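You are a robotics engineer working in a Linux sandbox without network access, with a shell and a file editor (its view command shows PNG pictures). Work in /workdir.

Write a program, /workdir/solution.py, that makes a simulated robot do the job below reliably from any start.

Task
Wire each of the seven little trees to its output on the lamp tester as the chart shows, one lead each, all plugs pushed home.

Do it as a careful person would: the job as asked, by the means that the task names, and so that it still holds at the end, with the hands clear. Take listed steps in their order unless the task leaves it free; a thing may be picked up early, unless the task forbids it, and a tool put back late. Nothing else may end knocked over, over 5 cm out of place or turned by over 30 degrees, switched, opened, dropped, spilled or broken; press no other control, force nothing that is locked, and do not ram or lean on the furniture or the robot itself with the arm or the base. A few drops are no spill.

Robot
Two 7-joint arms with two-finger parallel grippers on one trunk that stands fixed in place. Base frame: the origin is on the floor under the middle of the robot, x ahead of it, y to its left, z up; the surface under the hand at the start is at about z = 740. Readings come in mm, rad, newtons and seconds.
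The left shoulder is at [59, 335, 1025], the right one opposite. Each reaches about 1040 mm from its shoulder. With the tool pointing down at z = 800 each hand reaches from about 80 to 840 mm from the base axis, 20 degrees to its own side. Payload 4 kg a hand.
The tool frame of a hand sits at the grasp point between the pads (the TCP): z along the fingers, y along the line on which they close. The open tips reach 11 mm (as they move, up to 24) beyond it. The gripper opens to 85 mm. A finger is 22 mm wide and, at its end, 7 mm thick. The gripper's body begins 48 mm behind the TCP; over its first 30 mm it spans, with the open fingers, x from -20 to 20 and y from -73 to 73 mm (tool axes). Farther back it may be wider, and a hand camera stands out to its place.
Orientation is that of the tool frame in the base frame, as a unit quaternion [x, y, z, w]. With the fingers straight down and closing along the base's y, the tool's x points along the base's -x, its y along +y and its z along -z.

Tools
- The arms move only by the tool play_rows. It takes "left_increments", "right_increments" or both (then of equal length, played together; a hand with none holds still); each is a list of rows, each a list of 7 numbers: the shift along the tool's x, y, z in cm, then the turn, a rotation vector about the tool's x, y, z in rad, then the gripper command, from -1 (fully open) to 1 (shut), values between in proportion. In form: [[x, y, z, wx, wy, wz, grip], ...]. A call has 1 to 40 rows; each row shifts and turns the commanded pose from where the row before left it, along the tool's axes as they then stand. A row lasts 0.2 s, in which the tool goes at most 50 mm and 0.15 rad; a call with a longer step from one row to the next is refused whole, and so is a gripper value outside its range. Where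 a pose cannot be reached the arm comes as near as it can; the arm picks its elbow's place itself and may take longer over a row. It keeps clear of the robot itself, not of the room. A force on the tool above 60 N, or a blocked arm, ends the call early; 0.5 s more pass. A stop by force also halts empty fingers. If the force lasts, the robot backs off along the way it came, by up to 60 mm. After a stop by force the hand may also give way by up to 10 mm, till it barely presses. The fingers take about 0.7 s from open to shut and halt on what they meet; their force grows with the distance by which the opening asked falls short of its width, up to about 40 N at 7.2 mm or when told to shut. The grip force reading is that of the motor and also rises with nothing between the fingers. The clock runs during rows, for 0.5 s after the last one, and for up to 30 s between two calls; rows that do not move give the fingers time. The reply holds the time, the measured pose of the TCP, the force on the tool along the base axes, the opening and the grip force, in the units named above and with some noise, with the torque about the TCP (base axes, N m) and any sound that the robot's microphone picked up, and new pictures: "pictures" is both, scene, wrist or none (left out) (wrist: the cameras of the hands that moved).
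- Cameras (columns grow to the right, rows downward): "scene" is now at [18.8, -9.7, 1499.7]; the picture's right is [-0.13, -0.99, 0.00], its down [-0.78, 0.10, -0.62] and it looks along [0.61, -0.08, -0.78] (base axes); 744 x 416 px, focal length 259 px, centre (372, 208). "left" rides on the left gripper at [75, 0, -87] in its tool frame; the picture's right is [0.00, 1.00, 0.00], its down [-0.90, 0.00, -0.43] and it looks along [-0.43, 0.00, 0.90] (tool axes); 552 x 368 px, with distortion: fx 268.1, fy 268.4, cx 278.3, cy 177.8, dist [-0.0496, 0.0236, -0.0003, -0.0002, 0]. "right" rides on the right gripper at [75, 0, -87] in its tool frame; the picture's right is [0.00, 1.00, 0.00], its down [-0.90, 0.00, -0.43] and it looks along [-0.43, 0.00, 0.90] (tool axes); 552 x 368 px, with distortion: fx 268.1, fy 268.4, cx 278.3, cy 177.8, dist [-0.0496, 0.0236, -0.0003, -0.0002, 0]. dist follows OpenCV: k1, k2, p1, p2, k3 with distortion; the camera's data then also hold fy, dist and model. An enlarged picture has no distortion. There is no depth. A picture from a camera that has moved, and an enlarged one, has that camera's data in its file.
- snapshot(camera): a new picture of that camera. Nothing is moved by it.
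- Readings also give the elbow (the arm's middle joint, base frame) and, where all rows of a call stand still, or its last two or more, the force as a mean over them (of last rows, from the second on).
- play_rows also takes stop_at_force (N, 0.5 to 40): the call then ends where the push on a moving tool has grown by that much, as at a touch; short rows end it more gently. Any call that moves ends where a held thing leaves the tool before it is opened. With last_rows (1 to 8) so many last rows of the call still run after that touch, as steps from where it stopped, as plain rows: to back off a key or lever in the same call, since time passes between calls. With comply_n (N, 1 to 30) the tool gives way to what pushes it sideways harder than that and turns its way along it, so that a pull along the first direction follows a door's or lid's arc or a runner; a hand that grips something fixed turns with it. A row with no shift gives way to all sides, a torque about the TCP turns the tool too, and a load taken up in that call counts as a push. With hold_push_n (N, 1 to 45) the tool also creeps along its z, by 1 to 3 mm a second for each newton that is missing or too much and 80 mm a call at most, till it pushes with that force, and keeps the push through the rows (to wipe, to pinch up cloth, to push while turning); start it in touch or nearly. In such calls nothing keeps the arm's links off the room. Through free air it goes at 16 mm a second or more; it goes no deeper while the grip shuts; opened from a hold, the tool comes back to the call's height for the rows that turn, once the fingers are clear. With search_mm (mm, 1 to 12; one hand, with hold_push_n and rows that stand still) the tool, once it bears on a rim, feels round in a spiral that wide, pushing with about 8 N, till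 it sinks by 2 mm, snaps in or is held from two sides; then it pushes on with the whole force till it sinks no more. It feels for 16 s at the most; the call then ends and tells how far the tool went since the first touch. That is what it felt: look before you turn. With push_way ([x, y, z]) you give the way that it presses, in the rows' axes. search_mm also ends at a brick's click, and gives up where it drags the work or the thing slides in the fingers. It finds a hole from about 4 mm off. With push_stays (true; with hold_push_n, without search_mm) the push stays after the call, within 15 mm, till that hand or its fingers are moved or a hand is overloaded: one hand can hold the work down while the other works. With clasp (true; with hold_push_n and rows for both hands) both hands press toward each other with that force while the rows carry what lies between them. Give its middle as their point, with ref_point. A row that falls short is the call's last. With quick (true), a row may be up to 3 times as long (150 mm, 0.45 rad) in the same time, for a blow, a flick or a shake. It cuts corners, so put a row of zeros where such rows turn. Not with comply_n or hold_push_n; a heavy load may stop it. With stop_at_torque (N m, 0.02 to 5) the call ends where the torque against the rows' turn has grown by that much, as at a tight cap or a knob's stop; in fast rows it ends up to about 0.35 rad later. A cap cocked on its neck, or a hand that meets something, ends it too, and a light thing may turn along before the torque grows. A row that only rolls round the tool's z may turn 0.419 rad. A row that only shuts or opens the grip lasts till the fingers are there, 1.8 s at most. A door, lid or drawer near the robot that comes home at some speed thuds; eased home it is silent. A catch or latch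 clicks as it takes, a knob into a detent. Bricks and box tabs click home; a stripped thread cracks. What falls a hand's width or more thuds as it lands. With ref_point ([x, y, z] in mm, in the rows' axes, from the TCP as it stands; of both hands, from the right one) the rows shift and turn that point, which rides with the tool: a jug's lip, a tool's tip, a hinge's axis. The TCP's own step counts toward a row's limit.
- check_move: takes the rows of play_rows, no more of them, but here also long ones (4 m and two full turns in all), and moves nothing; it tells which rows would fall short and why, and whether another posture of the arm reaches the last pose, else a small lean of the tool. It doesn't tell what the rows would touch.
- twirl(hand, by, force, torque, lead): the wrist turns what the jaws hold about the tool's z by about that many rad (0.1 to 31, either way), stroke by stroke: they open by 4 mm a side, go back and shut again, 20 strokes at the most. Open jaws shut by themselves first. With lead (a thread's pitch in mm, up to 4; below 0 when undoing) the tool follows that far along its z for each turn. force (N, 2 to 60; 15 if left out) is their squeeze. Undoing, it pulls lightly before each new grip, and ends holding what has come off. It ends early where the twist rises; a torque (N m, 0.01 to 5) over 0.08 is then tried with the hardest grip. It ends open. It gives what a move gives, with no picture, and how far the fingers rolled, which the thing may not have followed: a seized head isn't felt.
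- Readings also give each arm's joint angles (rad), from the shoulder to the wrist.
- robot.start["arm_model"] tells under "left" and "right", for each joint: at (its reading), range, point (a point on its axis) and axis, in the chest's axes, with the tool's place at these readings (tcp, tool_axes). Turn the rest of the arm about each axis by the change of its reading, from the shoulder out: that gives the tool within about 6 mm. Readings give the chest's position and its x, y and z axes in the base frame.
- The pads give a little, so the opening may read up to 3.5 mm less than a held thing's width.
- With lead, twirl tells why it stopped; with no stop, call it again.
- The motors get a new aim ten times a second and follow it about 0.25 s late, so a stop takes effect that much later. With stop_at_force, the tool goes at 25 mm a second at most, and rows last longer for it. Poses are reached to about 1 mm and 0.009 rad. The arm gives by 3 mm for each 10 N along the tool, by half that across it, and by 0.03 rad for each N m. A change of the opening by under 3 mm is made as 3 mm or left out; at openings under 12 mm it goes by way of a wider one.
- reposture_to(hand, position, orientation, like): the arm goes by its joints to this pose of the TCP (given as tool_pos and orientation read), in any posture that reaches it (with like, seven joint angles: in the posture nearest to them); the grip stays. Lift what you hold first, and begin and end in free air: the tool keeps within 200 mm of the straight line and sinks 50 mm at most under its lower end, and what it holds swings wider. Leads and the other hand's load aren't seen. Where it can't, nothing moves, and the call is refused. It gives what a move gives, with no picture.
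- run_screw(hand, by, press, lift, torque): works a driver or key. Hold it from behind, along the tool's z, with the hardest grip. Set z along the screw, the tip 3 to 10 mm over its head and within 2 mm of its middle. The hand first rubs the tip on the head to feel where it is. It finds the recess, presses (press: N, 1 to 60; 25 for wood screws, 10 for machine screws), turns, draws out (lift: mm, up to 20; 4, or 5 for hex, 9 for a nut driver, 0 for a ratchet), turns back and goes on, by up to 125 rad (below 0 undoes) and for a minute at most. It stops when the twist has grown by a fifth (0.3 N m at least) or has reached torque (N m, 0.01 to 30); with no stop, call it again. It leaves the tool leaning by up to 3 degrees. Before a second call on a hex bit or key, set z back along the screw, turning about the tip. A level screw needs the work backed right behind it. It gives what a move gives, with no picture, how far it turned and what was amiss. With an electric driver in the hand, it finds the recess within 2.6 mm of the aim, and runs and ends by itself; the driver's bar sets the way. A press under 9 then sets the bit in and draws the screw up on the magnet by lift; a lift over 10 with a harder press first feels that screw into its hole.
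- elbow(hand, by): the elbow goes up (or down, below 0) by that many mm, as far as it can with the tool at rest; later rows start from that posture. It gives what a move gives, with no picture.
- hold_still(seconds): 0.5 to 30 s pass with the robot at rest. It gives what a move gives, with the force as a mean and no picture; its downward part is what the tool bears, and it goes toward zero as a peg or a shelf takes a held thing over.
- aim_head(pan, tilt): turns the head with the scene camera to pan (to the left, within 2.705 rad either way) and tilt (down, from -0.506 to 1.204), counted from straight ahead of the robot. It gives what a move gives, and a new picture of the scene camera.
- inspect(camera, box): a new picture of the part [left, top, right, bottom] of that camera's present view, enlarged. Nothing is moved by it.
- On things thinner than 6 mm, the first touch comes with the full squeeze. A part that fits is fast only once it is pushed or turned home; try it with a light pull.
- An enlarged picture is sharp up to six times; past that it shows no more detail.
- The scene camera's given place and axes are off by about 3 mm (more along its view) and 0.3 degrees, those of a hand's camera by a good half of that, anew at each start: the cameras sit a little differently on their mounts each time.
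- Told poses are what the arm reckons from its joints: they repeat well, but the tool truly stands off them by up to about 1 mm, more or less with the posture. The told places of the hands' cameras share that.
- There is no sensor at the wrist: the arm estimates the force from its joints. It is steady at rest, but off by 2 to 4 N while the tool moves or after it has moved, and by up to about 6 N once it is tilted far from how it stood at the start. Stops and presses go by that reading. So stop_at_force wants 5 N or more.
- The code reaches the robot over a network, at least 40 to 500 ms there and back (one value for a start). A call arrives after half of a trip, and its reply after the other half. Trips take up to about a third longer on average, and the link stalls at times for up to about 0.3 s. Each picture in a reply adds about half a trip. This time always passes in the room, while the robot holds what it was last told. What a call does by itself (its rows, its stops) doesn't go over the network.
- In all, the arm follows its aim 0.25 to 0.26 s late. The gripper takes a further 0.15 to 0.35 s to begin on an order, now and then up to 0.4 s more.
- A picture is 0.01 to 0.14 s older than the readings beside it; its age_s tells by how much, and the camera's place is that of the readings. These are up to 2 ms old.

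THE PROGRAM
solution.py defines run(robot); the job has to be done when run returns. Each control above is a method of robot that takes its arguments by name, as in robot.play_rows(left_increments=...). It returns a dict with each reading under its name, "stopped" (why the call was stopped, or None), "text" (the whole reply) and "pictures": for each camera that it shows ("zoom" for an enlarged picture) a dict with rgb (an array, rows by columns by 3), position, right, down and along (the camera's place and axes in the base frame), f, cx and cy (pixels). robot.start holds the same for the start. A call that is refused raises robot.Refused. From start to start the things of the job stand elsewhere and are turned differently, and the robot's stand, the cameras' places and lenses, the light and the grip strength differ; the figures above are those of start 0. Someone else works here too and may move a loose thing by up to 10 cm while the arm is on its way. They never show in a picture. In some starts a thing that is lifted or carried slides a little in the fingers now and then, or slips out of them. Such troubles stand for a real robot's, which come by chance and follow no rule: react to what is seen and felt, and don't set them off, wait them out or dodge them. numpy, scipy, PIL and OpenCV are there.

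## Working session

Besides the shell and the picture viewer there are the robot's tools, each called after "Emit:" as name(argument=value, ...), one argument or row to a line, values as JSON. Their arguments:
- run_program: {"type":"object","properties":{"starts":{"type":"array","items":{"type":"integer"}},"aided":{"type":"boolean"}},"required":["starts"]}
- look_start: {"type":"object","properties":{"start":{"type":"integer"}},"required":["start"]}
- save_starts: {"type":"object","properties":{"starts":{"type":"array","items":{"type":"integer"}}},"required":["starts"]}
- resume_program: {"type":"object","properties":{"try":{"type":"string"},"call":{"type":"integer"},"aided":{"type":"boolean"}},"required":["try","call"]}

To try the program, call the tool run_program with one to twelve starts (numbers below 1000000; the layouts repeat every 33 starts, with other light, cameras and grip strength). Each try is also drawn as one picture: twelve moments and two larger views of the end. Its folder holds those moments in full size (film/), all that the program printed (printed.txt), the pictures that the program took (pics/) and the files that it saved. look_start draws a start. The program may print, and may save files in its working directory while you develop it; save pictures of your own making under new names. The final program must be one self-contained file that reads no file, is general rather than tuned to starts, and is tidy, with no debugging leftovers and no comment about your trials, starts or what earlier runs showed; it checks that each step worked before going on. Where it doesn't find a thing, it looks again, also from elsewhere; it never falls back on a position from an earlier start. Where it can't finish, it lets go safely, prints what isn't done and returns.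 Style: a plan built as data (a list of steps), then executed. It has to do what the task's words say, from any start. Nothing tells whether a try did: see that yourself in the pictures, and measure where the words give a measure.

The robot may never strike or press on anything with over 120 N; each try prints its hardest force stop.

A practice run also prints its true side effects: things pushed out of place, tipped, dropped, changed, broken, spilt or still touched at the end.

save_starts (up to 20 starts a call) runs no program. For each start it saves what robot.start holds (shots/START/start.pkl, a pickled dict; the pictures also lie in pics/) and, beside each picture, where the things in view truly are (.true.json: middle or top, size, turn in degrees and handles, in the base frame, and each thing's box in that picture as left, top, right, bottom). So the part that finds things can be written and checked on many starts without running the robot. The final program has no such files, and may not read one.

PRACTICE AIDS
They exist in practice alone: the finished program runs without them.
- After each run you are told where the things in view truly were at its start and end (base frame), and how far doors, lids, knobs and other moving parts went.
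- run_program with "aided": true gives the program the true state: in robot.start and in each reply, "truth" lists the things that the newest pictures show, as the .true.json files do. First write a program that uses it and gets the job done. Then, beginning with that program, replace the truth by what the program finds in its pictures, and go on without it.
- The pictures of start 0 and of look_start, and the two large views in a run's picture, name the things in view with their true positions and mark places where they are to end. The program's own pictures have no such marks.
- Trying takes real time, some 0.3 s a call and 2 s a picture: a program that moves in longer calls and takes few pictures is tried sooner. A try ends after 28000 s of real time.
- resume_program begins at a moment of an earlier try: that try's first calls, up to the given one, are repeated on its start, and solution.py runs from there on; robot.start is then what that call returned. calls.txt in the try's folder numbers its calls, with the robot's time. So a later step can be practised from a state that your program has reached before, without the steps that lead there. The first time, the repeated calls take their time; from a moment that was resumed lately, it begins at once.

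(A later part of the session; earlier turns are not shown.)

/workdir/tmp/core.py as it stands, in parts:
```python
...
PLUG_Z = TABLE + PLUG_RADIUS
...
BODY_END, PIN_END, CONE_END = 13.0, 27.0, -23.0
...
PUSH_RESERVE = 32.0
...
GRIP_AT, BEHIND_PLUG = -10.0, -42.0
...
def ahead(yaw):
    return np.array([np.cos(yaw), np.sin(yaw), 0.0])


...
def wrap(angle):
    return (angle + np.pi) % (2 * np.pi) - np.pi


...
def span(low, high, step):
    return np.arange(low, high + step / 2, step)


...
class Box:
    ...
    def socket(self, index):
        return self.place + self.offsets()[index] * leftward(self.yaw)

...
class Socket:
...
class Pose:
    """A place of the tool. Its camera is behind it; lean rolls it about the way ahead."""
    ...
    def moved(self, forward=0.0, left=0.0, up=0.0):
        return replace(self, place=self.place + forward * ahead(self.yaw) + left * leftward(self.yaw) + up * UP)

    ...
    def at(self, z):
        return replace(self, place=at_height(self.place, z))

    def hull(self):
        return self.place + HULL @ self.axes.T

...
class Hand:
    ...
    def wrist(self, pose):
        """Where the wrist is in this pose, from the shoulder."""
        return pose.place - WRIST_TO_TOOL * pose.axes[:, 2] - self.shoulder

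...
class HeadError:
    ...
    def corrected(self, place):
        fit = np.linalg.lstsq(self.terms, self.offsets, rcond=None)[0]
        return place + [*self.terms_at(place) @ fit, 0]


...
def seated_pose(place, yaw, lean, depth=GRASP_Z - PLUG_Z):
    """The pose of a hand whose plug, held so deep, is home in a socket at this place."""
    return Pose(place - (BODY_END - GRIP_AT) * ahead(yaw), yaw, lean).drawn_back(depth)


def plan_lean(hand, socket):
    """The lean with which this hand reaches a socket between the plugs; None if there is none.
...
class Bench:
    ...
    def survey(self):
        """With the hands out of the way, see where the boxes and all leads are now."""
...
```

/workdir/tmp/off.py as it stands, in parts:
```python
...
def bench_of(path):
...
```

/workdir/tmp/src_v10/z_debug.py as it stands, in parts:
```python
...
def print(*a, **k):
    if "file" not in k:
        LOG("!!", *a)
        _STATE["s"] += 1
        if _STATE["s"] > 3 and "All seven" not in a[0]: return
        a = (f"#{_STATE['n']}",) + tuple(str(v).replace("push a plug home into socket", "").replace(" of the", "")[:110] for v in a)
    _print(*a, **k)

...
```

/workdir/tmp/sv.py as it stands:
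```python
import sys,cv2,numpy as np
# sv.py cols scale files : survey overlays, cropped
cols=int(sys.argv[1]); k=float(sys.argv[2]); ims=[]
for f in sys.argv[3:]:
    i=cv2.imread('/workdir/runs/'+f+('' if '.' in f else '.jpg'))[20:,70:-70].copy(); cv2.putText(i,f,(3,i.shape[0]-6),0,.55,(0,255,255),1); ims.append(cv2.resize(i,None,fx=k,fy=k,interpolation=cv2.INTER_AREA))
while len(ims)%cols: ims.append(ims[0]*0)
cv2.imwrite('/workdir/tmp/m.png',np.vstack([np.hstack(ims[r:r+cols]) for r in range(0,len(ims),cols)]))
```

View /workdir/tmp/m.png

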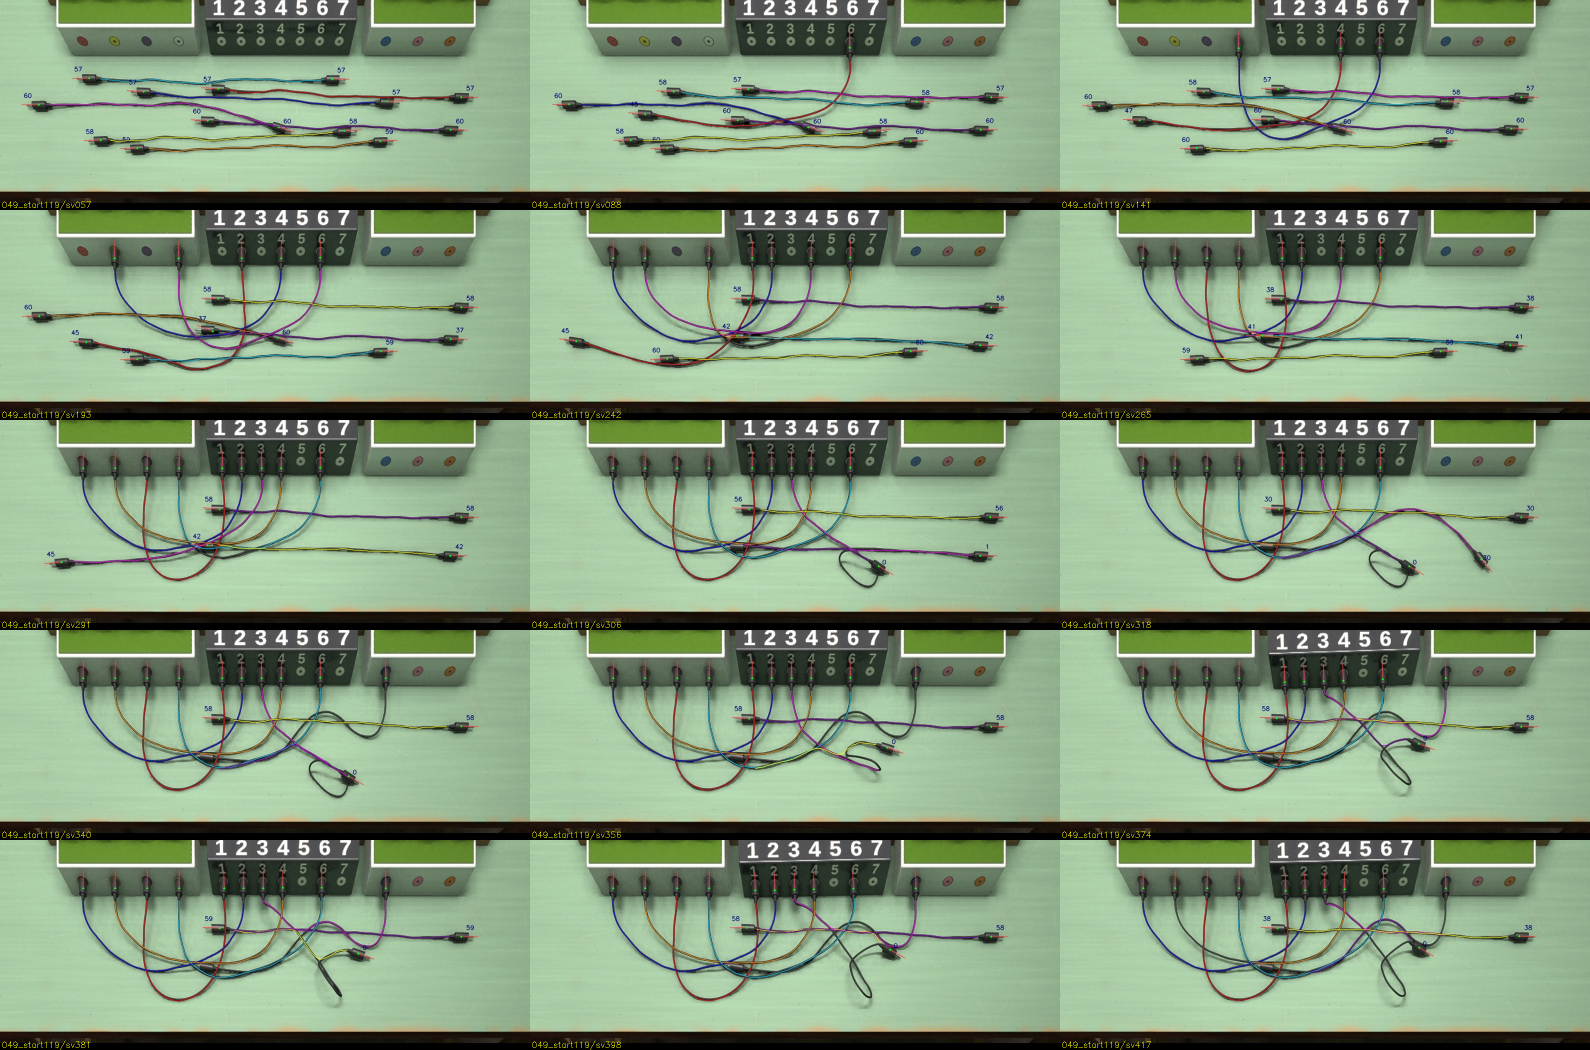

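```bash
cd /workdir/tmp; python sv.py 3 0.5 $(for n in 499 526 547 564 570 585 603 618 635 668; do echo 049_start119/sv$n; done) $(for n in 259 275 283 290 316 328 339 364; do echo 049_start121/sv$n; done); tail -42 ../runs/049_start119/calls.txt | cut -c1-170; cat off.py | head -40
```

```text
594 1482.0 s aim_head
595 1482.3 s inspect
596 1482.5 s inspect
597 1485.7 s aim_head
598 1485.9 s inspect
599 1486.1 s inspect
600 1489.2 s aim_head
601 1489.4 s inspect
602 1489.6 s inspect
603 1492.3 s aim_head
604 1492.5 s inspect
605 1492.8 s inspect
606 1495.7 s aim_head
607 1495.9 s inspect
608 1496.2 s inspect
609 1499.2 s aim_head
610 1499.5 s inspect
611 1499.7 s inspect
612 1504.8 s play_rows
613 1506.6 s play_rows
614 1508.2 s play_rows
615 1509.5 s play_rows
616 1510.9 s play_rows
617 1515.7 s play_rows
618 1517.0 s play_rows
619 1519.0 s play_rows
620 1521.5 s play_rows
621 1521.6 s inspect
622 1521.9 s inspect
623 1526.3 s aim_head
624 1526.5 s inspect
625 1526.8 s inspect
626 1529.7 s aim_head
627 1529.9 s inspect
628 1530.1 s inspect
629 1532.9 s aim_head
630 1533.1 s inspect
631 1533.3 s inspect
632 1536.1 s aim_head
633 1536.4 s inspect
634 1536.6 s inspect
635 1539.9 s aim_head
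import sys,pickle,glob,json,time,os
def load_src():
    src=''.join(open(f).read() for f in sorted(glob.glob('/workdir/src/[a-y]_*.py')))
    open('/workdir/tmp/core.py','w').write(src)
load_src()
sys.path.insert(0,'/workdir/tmp')
from core import *
import core
def pic(path):
    c=json.load(open(path[:-4]+'.json')); c['rgb']=cv2.imread(path)[:,:,::-1].copy(); return c
def save(im,name='m'): cv2.imwrite(f'/workdir/tmp/{name}.png',np.clip(im,0,255).astype(np.uint8)[:,:,::-1] if im.ndim==3 else np.clip(im,0,255).astype(np.uint8))
np.set_printoptions(precision=2,suppress=True,linewidth=170)
core.LOG=print; core.SNAP=lambda *a:None
class _R:
    start=pickle.load(open('/workdir/shots/0/start.pkl','rb'))
def bench_of(path):
    d=pickle.load(open(path if path[0]=='/' else '/workdir/runs/'+path,'rb')); b=Bench(_R); b.middle=d['middle']; b.head=d['head']
    b.boxes=new_boxes()
    for bx,v in zip(b.boxes,d['boxes']): vars(bx).update(v)
    b.connections=sorted((tuple(Socket(b.boxes[i],k) for i,k in sorted(w)) for w in d["wired"]),key=b.turn_of)
    for h,(bias,cs) in zip(b.hands,d['hands']): h.park=lambda:None; h.camera_shift=cs
    b.cams=d['cams']; b.table_pictures=lambda:d['cams']
    return b
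```

View /workdir/tmp/m.png

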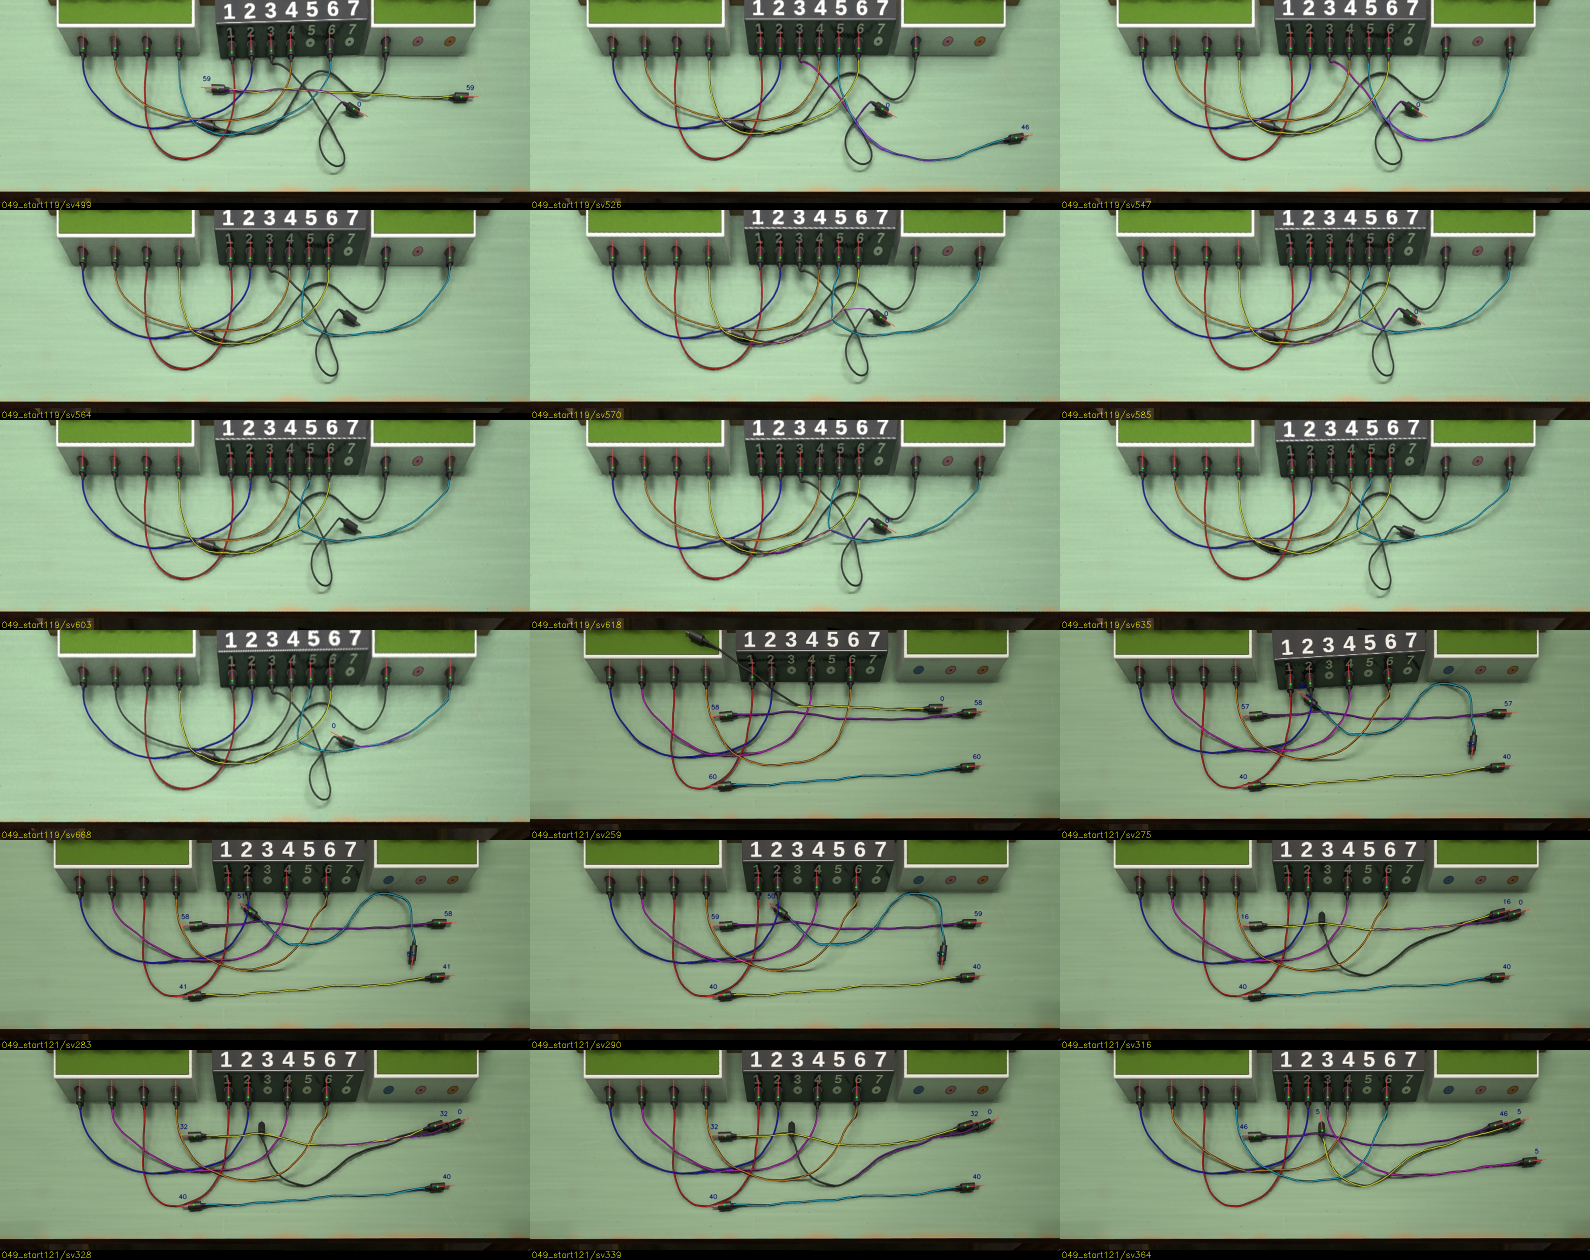

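```bash
cd /workdir/tmp; diff src_v9/e_choices.py ../src/e_choices.py | head -70; diff src_v9/f_job.py ../src/f_job.py | sed -n 1,140p | grep -n -A22 -B3 'begin_lead' | head -80; cat t32.py t34.py ed.py; ls ../runs | awk -F_ '{print $1}' | uniq -c | tail -12
```

```text
128c128
<                                            (41, 3, not crossed(12, 55), 30)):
---
>                                            (41, SLIM, not crossed(12, 55), 30)):
138c138
<                     grasp.way_out = -28 * ahead(plug.yaw)
---
>                     grasp.way_out = (crossings[crossings > -14].min() - PIN_END - 22) * ahead(plug.yaw)
227c227
<     """The best unused lead for the first of these pairs of sockets; None if none can be taken.
---
>     """The best unused lead for the first of these pairs of sockets: (grasp of one plug, landing of the other).
229,231c229,231
<     Returns the grasp of one plug and the landing of the other. Each finished lead covers a part
<     of the table, so the choice leaves for every later pair a lead with a plug in the open.
<     A lead whose far end is not in sight, and may lie on a box, goes first.
---
>     Each finished lead covers a part of the table, so the choice leaves for every later pair a lead
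>     with a plug in the open. A lead whose far end is not in sight, and may lie on a box, goes first.
>     The hand on the tree's side comes before the other. Both results are None if no lead can be taken.
239,240c239
<     handovers = [{hand: 0 if hand is best_hand(hands, mate) else 450 if plan_lean(hand, mate) is None else 250
<                   for hand in hands} for _, mate in connections]
---
>     finishers = [best_hand(hands, mate) for _, mate in connections]
246c245,246
<         return grasp.cost + covered + 100 * (not grasp.fit_to_plug_in) + handovers[turn][grasp.hand]
---
>         awkward = (grasp.cost + 100 * (not grasp.fit_to_plug_in)) / (2 if turn else 1)  # the table clears in time
>         return awkward + covered + 5000 * (grasp.hand is not finishers[turn])
259c259
<     return min(options, key=lambda option: option[0])[1:] if options else None
---
>     return min(options, key=lambda option: option[0])[1:] if options else (None, None)
316c316
<     """The cheapest of these pulls that a hand can make, with its fingers either way round."""
---
>     """The cheapest of these pulls that a hand can make, with its fingers either way round; None if there is none."""
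325c325
<     raise Mishap("no cord can be pinched")
---
>     return None
352a353,374
> 
> 
> def stranded(scene, hands, plug):
>     """Whether both plugs of this lead lie too close to the boxes to be taken, where later plugs would shut it in."""
>     return plug.partner and all(scene.depth(end.place) < 45 and not plan_grasp(scene, end, best_hand(hands, end))
>                                 for end in (plug, plug.partner))
> 
> 
> def choose_rake(scene, plugs):
>     """Where along the boxes the fingertips best come down behind one of these plugs' cords: a point on the faces."""
>     in_the_way, options = np.r_[scene.other_plugs(), scene.tails], []
>     for plug in plugs:
>         for k, point in enumerate(plug.cord[4:-4]):
>             depth = scene.depth(point)
>             way = point + np.outer(depth - span(10, RAKE_ROOM + RAKE_LENGTH, 6), ahead(0))
>             room = distances(way, in_the_way).min()
>             if RAKE_ROOM < depth < RAKE_LENGTH and room > 22:
>                 cost = k + 3 * max(0.0, 35 - depth) + 2 * max(0.0, 35 - room) + 20 * scene.setbacks_near(way[0])
>                 options.append((cost, point + depth * ahead(0)))
>     if not options:
>         raise Mishap("no cord can be pinched or raked")
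>     return min(options, key=lambda option: option[0])[1]
44->         hand.move(hand.pose.moved(12, up=25))
45-> 
46-277,281c291,301
47:<     def begin_lead(self, socket, mate):
48-<         """Plug in the first end of an unused lead; if that can't be taken as it lies, move it first."""
49-<         for plug in filter(self.scene.beside_box, self.scene.unused):
50-<             grasp = plan_grasp(self.scene, plug, best_hand(self.hands, plug))
51-<             if grasp:
52----
53:>     def begin_lead(self, socket, mate, choosy):
54->         """Plug in the first end of an unused lead; if that can't be taken as it lies, move it first.
55-> 
56->         While choosy, leads are also moved lest they get shut in, or lest the hands have to pass one on.
57->         """
58->         scene, finisher = self.scene, best_hand(self.hands, mate)
59->         if not scene.unused:
60->             self.turn_head()
61->             raise Mishap("no unused lead is to be seen")
62->         for plug in filter(scene.beside_box, scene.unused):
63->             if grasp := plan_grasp(scene, plug, best_hand(self.hands, plug)):
64-282a303,304
65->         if choosy and (plugs := [plug for plug in scene.unused if stranded(scene, self.hands, plug)]):
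66->             return self.free(plugs)
67-284,287c306,308
68-<         choice = choose_lead(self.scene, self.hands, [(socket, mate)] + later)
69-<         if choice is None:
70-<             return self.uncover(best_hand(self.hands, mate))
71-<         grasp, landing = choice
72----
73->         grasp, landing = choose_lead(scene, self.hands, [(socket, mate)] + later)
74->         if not grasp or choosy and grasp.hand is not finisher and plan_lean(finisher, socket) is not None:
75->             return self.free([plug for plug in scene.unused if finisher.side * np.sin(plug.yaw) > 0] or scene.unused)
--
103->             self.setbacks.append(grasp.plug.place)
104->             raise Mishap("the lead is caught or has slipped")
105-365c386
106:<             bench.begin_lead(self.socket, self.mate)
107----
108:>             bench.begin_lead(self.socket, self.mate, choosy=self.tries <= TRIES // 2)
from off import *
core.LOG=lambda *a:None
for f in sys.argv[1:]:
    b=bench_of(f+'.pkl'); s=b.survey()
    b.take=lambda g:print(' take',g.hand.name,g.plug.place.round(),g.landing,round(g.cost),'sure',round(g.plug.sureness),end='')
    b.draw_out=lambda h,l:print(' land',l.place.round(),end='')
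    b.plug_in=lambda h,so:print(' ->',so,'lean',plan_lean(h,so),end='')
    def shift(g,t): p=choose_spot(s,g,t); print(' shift',g.hand.name,g.plug.place.round(),'for',t.name,p.place.round(),round(p.yaw,2),end='')
    def pull(p): print(' pull',p.hand.name,[q.place.round().tolist() for q in p.way],end='')
    b.shift,b.pull=shift,pull; b.rake=lambda p:print(' rake',p.round(),end='')
    f,*skip=f,
    print(f,end=':')
    for st in [st for st in make_plan(b) if not st.done and isinstance(st,Fill) and (st.mate.filled or st.socket.box is b.boxes[0])][:2]:
        try: st.work(b)
        except Mishap as m: print(' !!',m,end='')
        print(' |',end='')
        if not st.mate.filled: break
    print()
# planned first-end actions at all surveys where no lead is half done; caches scenes
from off import *
from multiprocessing import Pool
core.LOG=lambda *a:None
def one(f):
    try:
        c=f[:-4]+'.scene'
        b=bench_of(f)
        if not all(x.steady for x in b.boxes) or sum(len(x.filled) for x in b.boxes)%2 or sum(len(x.filled) for x in b.boxes)==14: return
        s=b.survey(); out=[]
        def near(p):
            fixed=np.concatenate([np.zeros((0,3))]+[cord_points(o.cord) for o in s.plugs if o.socket])
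            if not len(fixed): return None
            a,x=local(fixed,p.place,p.yaw).T; a=a[(abs(x)<6)&(a>-120)&(a<60)]
            return sorted({int(v/10)*10 for v in a}) or None
        b.take=lambda g:out.append(f'take {g.hand.name[0]} {g.plug.place[:2].round()} L{g.landing} c{g.cost:.0f} X{near(g.plug)}')
        b.draw_out=lambda h,l:None
        b.plug_in=lambda h,so:out.append(f'o{so.index+1}')
        b.shift=lambda g,t:out.append(f'shift {g.hand.name[0]} {g.plug.place[:2].round()} L{g.landing} c{g.cost:.0f} X{near(g.plug)}')
        def pull(p): out.append(f'pull {p.hand.name[0]} {p.way[0].place[:2].round()} {p.way[-1].place[:2].round()}')
        b.pull=pull; b.rake=lambda *a:out.append('rake')
        st=next(st for st in make_plan(b) if not st.done)
        try: st.work(b)
        except Mishap as m: out.append('!! '+str(m))
        return f.split('runs/')[1][:-4]+' '+' '.join(out)
    except Exception as e: return f+' EXC '+repr(e)[:100]
if __name__=='__main__':
    F=[f for r in sys.argv[2:] for f in sorted(glob.glob(f'/workdir/runs/{r}*/sv*.pkl'))]
    with Pool(int(os.environ.get('N',4))) as p: R=[r for r in p.map(one,F,4) if r]
    open(sys.argv[1],'w').write('\n'.join(R)+'\n'); print(len(R))
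class Ed:
    def __init__(s,name): s.p='/workdir/src/'+name; s.s=open(s.p).read()
    def r(s,a,b):
        assert s.s.count(a)==1,(s.s.count(a),a); s.s=s.s.replace(a,b); return s
    def between(s,a,b,new):
        i=s.s.index(a); j=s.s.index(b,i) if b else len(s.s); s.s=s.s[:i]+new+s.s[j:]; return s
    def w(s): open(s.p,'w').write(s.s)
      1 038
     12 039
     12 040
      1 041
     12 042
     12 043
     12 044
      1 045
      1 046
     12 047
     12 048
     12 049
```

```bash
cd /workdir/tmp; ls -d ../runs/*_start{22,55,88,121,20,53,86,119,7,40,73}; python sum.py 042 2>&1 | grep -A0 -E 'start(55|53) '; ls ../runs/044_start88/*.jpg ../runs/044_start86/*.jpg 2>/dev/null | wc -l; python sv.py 3 0.5 $(cd ../runs; ls 042_start55/sv*.jpg | sed -n '4,9p'; ls 042_start53/sv*.jpg | tail -9 | head -6)
```

```text
../runs/008_start7
../runs/013_start7
../runs/019_start7
../runs/028_start7
../runs/040_start20
../runs/040_start22
../runs/042_start53
../runs/042_start55
../runs/043_start40
../runs/044_start86
../runs/044_start88
../runs/047_start73
../runs/049_start119
../runs/049_start121
042_start53 984s St8 St-9 Sl-9 Ss16 Ss-6 | #44 o6 P(3,-2) L(7,-47,-0.4) | #90 o4 L(32,-5,-0.9) NOGRASP shift#114 | #151 o2(c50) P(5,-2) L(3,-39,-0.3) sure9 | #197 o1 L(-6,3,-0.4) | #242 o3 L(-13,-71,0.2) sure21 | #287 o5 L(-12,50,0.6) PF(-5,-6) | #341 o7 L(17,-4,0.5) !!#386 All seven trees are wired. 
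--
042_start55 927s St-9 Sl-9 Ss11 Ss-10 | #36 o6(c40) touch3 L(-2,-4,0.3) P(8,5) | #83 o4 L(13,69,-0.2) sure19 | #128 o2 L(-6,-36,-0.4) | #173 o1 L(0,-9,-0.3) | #218 o3 L(69,-157,0.5) c58 | #265 o5 L(4,22,0.5) | #310 o7 L(-10,1,0.4) !!#355 All seven trees are wired. 
0
```

View /workdir/tmp/m.png

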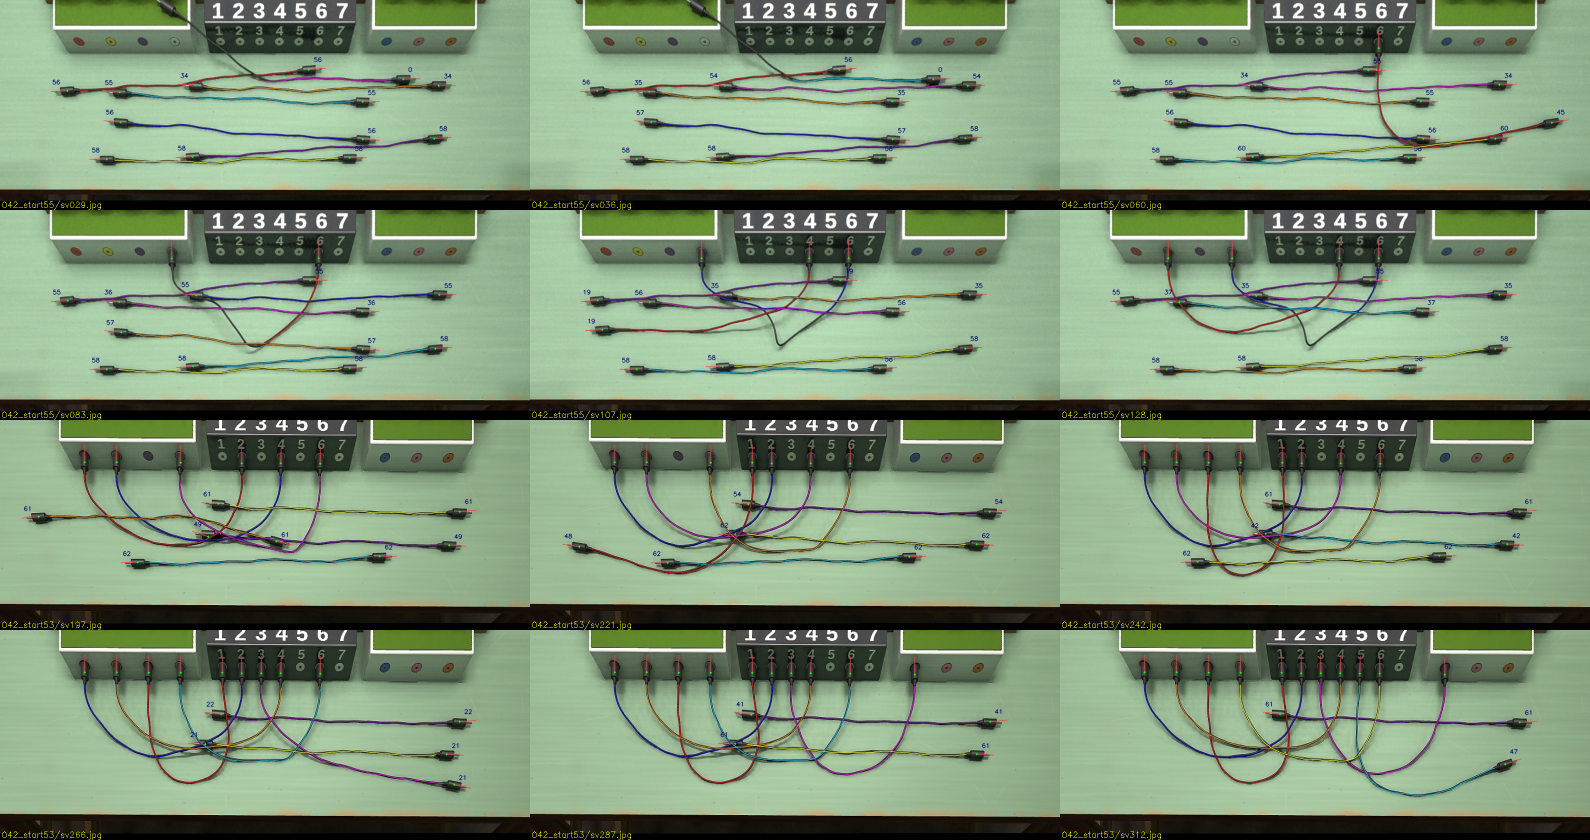

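```bash
cd /workdir/tmp; cat > t40.py <<'X'
from off import *
core.LOG=lambda *a:None
for f in sys.argv[1:]:
    b=bench_of(f+'.pkl'); s=b.survey(); t=b.boxes[0]
    d=pickle.load(open('/workdir/runs/'+f+'.pkl','rb')); vars(b.head_error).update(d['err'])
    so=Socket(t,2); h=b.hands[1]
    print(f,so.place,b.head_error.corrected(so.place),sorted(t.filled),'lean',plan_lean(h,so))
    nb=np.array([t.socket(k)-BODY_END*ahead(t.yaw) for k in t.filled if k!=2])
    for lean in span(0,0.75,0.075):
        p=seated_pose(so.place,t.yaw,lean)
        print('  %.2f reach %.0f res %.0f gap %.1f'%(lean,np.linalg.norm(h.wrist(p)),np.linalg.norm(h.wrist(p.moved(PUSH_RESERVE))),np.linalg.norm(p.hull()[:,None]-nb,axis=2).min()),end='')
    print()
X
python t40.py 049_start119/sv265 042_start53/sv242; grep -E 'socket 3 of the tester|push' ../runs/042_start53/log.txt | cut -c1-170; grep -E '^#(24[2-9]|25|26[0-6])' ../runs/042_start53/log.txt | cut -c1-200; awk '$1>=252 && $1<=262' ../runs/042_start53/moves.txt | cut -c1-200
```

```text
049_start119/sv265 [748.85  15.   770.  ] [748.85  15.   770.  ] [0, 1, 3, 5] lean None
  0.00 reach 757 res 785 gap 17.1  0.07 reach 746 res 774 gap 16.9  0.15 reach 735 res 764 gap 17.0  0.22 reach 725 res 755 gap 16.4  0.30 reach 716 res 746 gap 14.8  0.38 reach 708 res 738 gap 13.4  0.45 reach 700 res 731 gap 12.4  0.53 reach 693 res 724 gap 11.7  0.60 reach 688 res 719 gap 10.7  0.67 reach 683 res 714 gap 8.0  0.75 reach 680 res 711 gap 5.3
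042_start53/sv242 [746.67  13.39 770.  ] [747.53  15.74 770.  ] [0, 1, 3, 5] lean 0.5
  0.00 reach 754 res 782 gap 17.1  0.07 reach 743 res 771 gap 16.9  0.15 reach 732 res 761 gap 17.0  0.22 reach 722 res 751 gap 16.4  0.30 reach 712 res 742 gap 14.8  0.38 reach 704 res 734 gap 13.4  0.45 reach 696 res 726 gap 12.4  0.53 reach 689 res 720 gap 11.7  0.60 reach 683 res 714 gap 10.7  0.67 reach 678 res 709 gap 8.0  0.75 reach 675 res 706 gap 5.3
#57 150s push True [ 2.94 -1.54] 0.13 lean -0.75 cam 1.25
#79 197s push True [ 3.68 -0.72] 0.4 lean -0.0 cam 1.25
#103 270s push True [ 2.34 -0.34] 0.34 lean -0.6 cam 0.62
#140 343s push True [ 3.78 -0.56] 0.1 lean -0.0 cam 1.12
#165 422s push True [ 4.7  -1.93] 0.29 lean -0.35 cam 1.12
#186 467s push True [ 3.54 -0.28] -0.4 lean -0.0 cam 1.0
#210 540s push True [ 5.21 -0.54] 0.06 lean -0.25 cam 1.25
#231 583s push True [ 3.36 -0.4 ] 0.1 lean -0.0 cam 1.12
#242 602s first socket 3 of the tester right [ 570.55 -221.95  747.  ] -1.55 -10.0 0 0.0 to [ 546.05 -300.    765.  ] -1.95
#255 658s push True [5.66 0.36] 1.1 lean 0.5 cam 0.5
#276 701s push True [5.05 0.04] 0.7 lean 0.0 cam 1.0
#300 775s push True [7.21 1.06] 0.8 lean 0.3 cam 0.38
#322 833s push False [-5.3  -5.88] 3.1 lean 0.0 cam 0.75
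#354 923s push True [ 6.19 -0.17] 0.49 lean 0.1 cam 0.62
#375 965s push True [2.76 0.57] 0.4 lean 0.0 cam 0.75
#242 602s survey 14 ([746.3, -24.6], -0.5) ([748.0, 263.0], -0.3) ([743.8, -288.0], -0.1)
#242 602s first socket 3 of the tester right [ 570.55 -221.95  747.  ] -1.55 -10.0 0 0.0 to [ 546.05 -300.    765.  ] -1.95
#243 607s hover [-2.26  1.25] 0.03 False
#245 610s touch 0.2 False
#253 651s rings [0.66 0.05] [-1.5   0.01  0.  ]
#255 658s push True [5.66 0.36] 1.1 lean 0.5 cam 0.5
#260 669s press True [-34.92  -5.6 ] [-25.7, -9.3, 5.1] 9.0
#266 677s survey 14 ([746.3, -24.6], -0.5) ([748.0, 263.0], -0.3) ([743.8, -288.0], -0.1)
#266 677s second socket 1 of the short trough [ 532.55 -371.7   747.  ] -1.77 21.29 ('right', -10.0, 0, 0)
252 649.4 r 18 [681.9, 8.2, 818.5] [-1.3, -1.1, -0.9] 13.7 [-0.0, 1.3, -1.0, 0.9, 0.5, 1.0, 2.6] 
253 651.0 r 5 [681.8, 8.1, 786.0] [-1.1, -1.6, -1.3] 13.7 [-0.0, 1.3, -1.0, 1.0, 0.6, 1.0, 2.6] 
254 653.0 r 6 [705.2, 7.0, 785.7] [-2.1, -2.7, -0.5] 13.7 [0.0, 1.3, -1.0, 0.8, 0.6, 1.0, 2.6] 
255 657.8 r 10 [728.2, 7.7, 786.9] [-13.1, -4.4, 1.4] 13.7 [0.2, 1.5, -1.0, 0.3, 0.5, 1.4, 2.8] stopped in row 10 (right hand): it sank and bears again, or is held from two sides the right tool went s
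256 659.6 r 2 [728.0, 8.0, 786.9] [-4.4, -2.5, 0.9] 21.1 [0.2, 1.5, -1.0, 0.3, 0.5, 1.4, 2.8] 
257 661.5 r 6 [691.1, 6.7, 785.8] [-1.0, -3.0, 0.4] 21.1 [-0.0, 1.3, -1.0, 0.9, 0.5, 1.0, 2.6] 
258 663.0 r 2 [691.1, 6.9, 785.8] [-1.0, -3.0, 0.3] 9.0 [-0.0, 1.3, -1.0, 0.9, 0.5, 1.0, 2.6] 
259 666.0 r 15 [711.0, 7.5, 785.0] [-2.0, -3.4, 1.0] 9.0 [0.0, 1.4, -1.0, 0.8, 0.5, 1.1, 2.7] stopped in row 11 (right hand): the force on the tool changed by as much as was asked
260 668.6 r 10 [711.7, 8.1, 785.0] [-25.7, -9.3, 5.1] 9.0 [0.0, 1.4, -1.0, 0.7, 0.5, 1.1, 2.7] 
261 669.9 r 3 [710.9, 8.0, 785.1] [-4.4, -1.9, -2.4] 9.0 [0.0, 1.4, -1.0, 0.8, 0.5, 1.1, 2.7] 
262 671.4 r 2 [712.3, 7.2, 785.7] [0.3, -3.0, -0.6] 20.7 [0.0, 1.4, -1.0, 0.8, 0.5, 1.1, 2.7] 
```

```bash
cd /workdir/tmp; cat > t41.py <<'X'
# where does a shifted plug show up in the next survey?
from off import *
import re
from multiprocessing import Pool
core.LOG=lambda *a:None
def one(a):
    d,n,spot,yaw=a
    F=[f for f in sorted(glob.glob(d+'/sv*.pkl')) if int(f[-7:-4])>n]
    if not F: return ''
    s=bench_of(F[0]).survey(); e=Pose(spot,yaw).moved(-GRIP_AT).at(PLUG_Z).place
    L=sorted((p for p in s.plugs if not p.socket),key=lambda p:np.linalg.norm(p.place-e))
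    return '%s %d d %.0f yaw %.2f next %.0f'%(d[-12:],n,np.linalg.norm(L[0].place-e),wrap(L[0].yaw-yaw),np.linalg.norm(L[1].place-e) if len(L)>1 else 999)
if __name__=='__main__':
    A=[]
    for d in sorted(glob.glob('/workdir/runs/04[0-7]_*')):
        if os.path.exists(d+'/log.txt'):
            for m in re.finditer(r'#(\d+) \d+s shift \[.*?\] \w+ \[(.*?)\] (\S+)',open(d+'/log.txt').read()):
                A.append((d,int(m[1]),np.array(m[2].split(),float),float(m[3])))
    with Pool(2) as p: print('\n'.join(p.map(one,A)))
X
timeout 280 python t41.py
```

```text
/041_start27 2 d 11 yaw -0.12 next 68
/041_start27 37 d 8 yaw 0.00 next 145
/042_start53 114 d 10 yaw -0.81 next 48
/042_start57 212 d 2 yaw -0.06 next 135
/042_start57 275 d 3 yaw -0.01 next 117
/042_start59 30 d 4 yaw 0.04 next 126
/042_start60 284 d 7 yaw 0.01 next 61
/045_start44 23 d 18 yaw -0.00 next 151
/045_start44 60 d 13 yaw -0.70 next 68
047_start107 36 d 3 yaw 0.02 next 155
047_start110 63 d 14 yaw -0.58 next 74
/047_start73 61 d 19 yaw -0.71 next 58
/047_start73 201 d 8 yaw 0.08 next 130
/047_start76 68 d 13 yaw -0.40 next 110
/047_start84 53 d 14 yaw -0.41 next 81
/047_start90 303 d 5 yaw -0.06 next 481
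```

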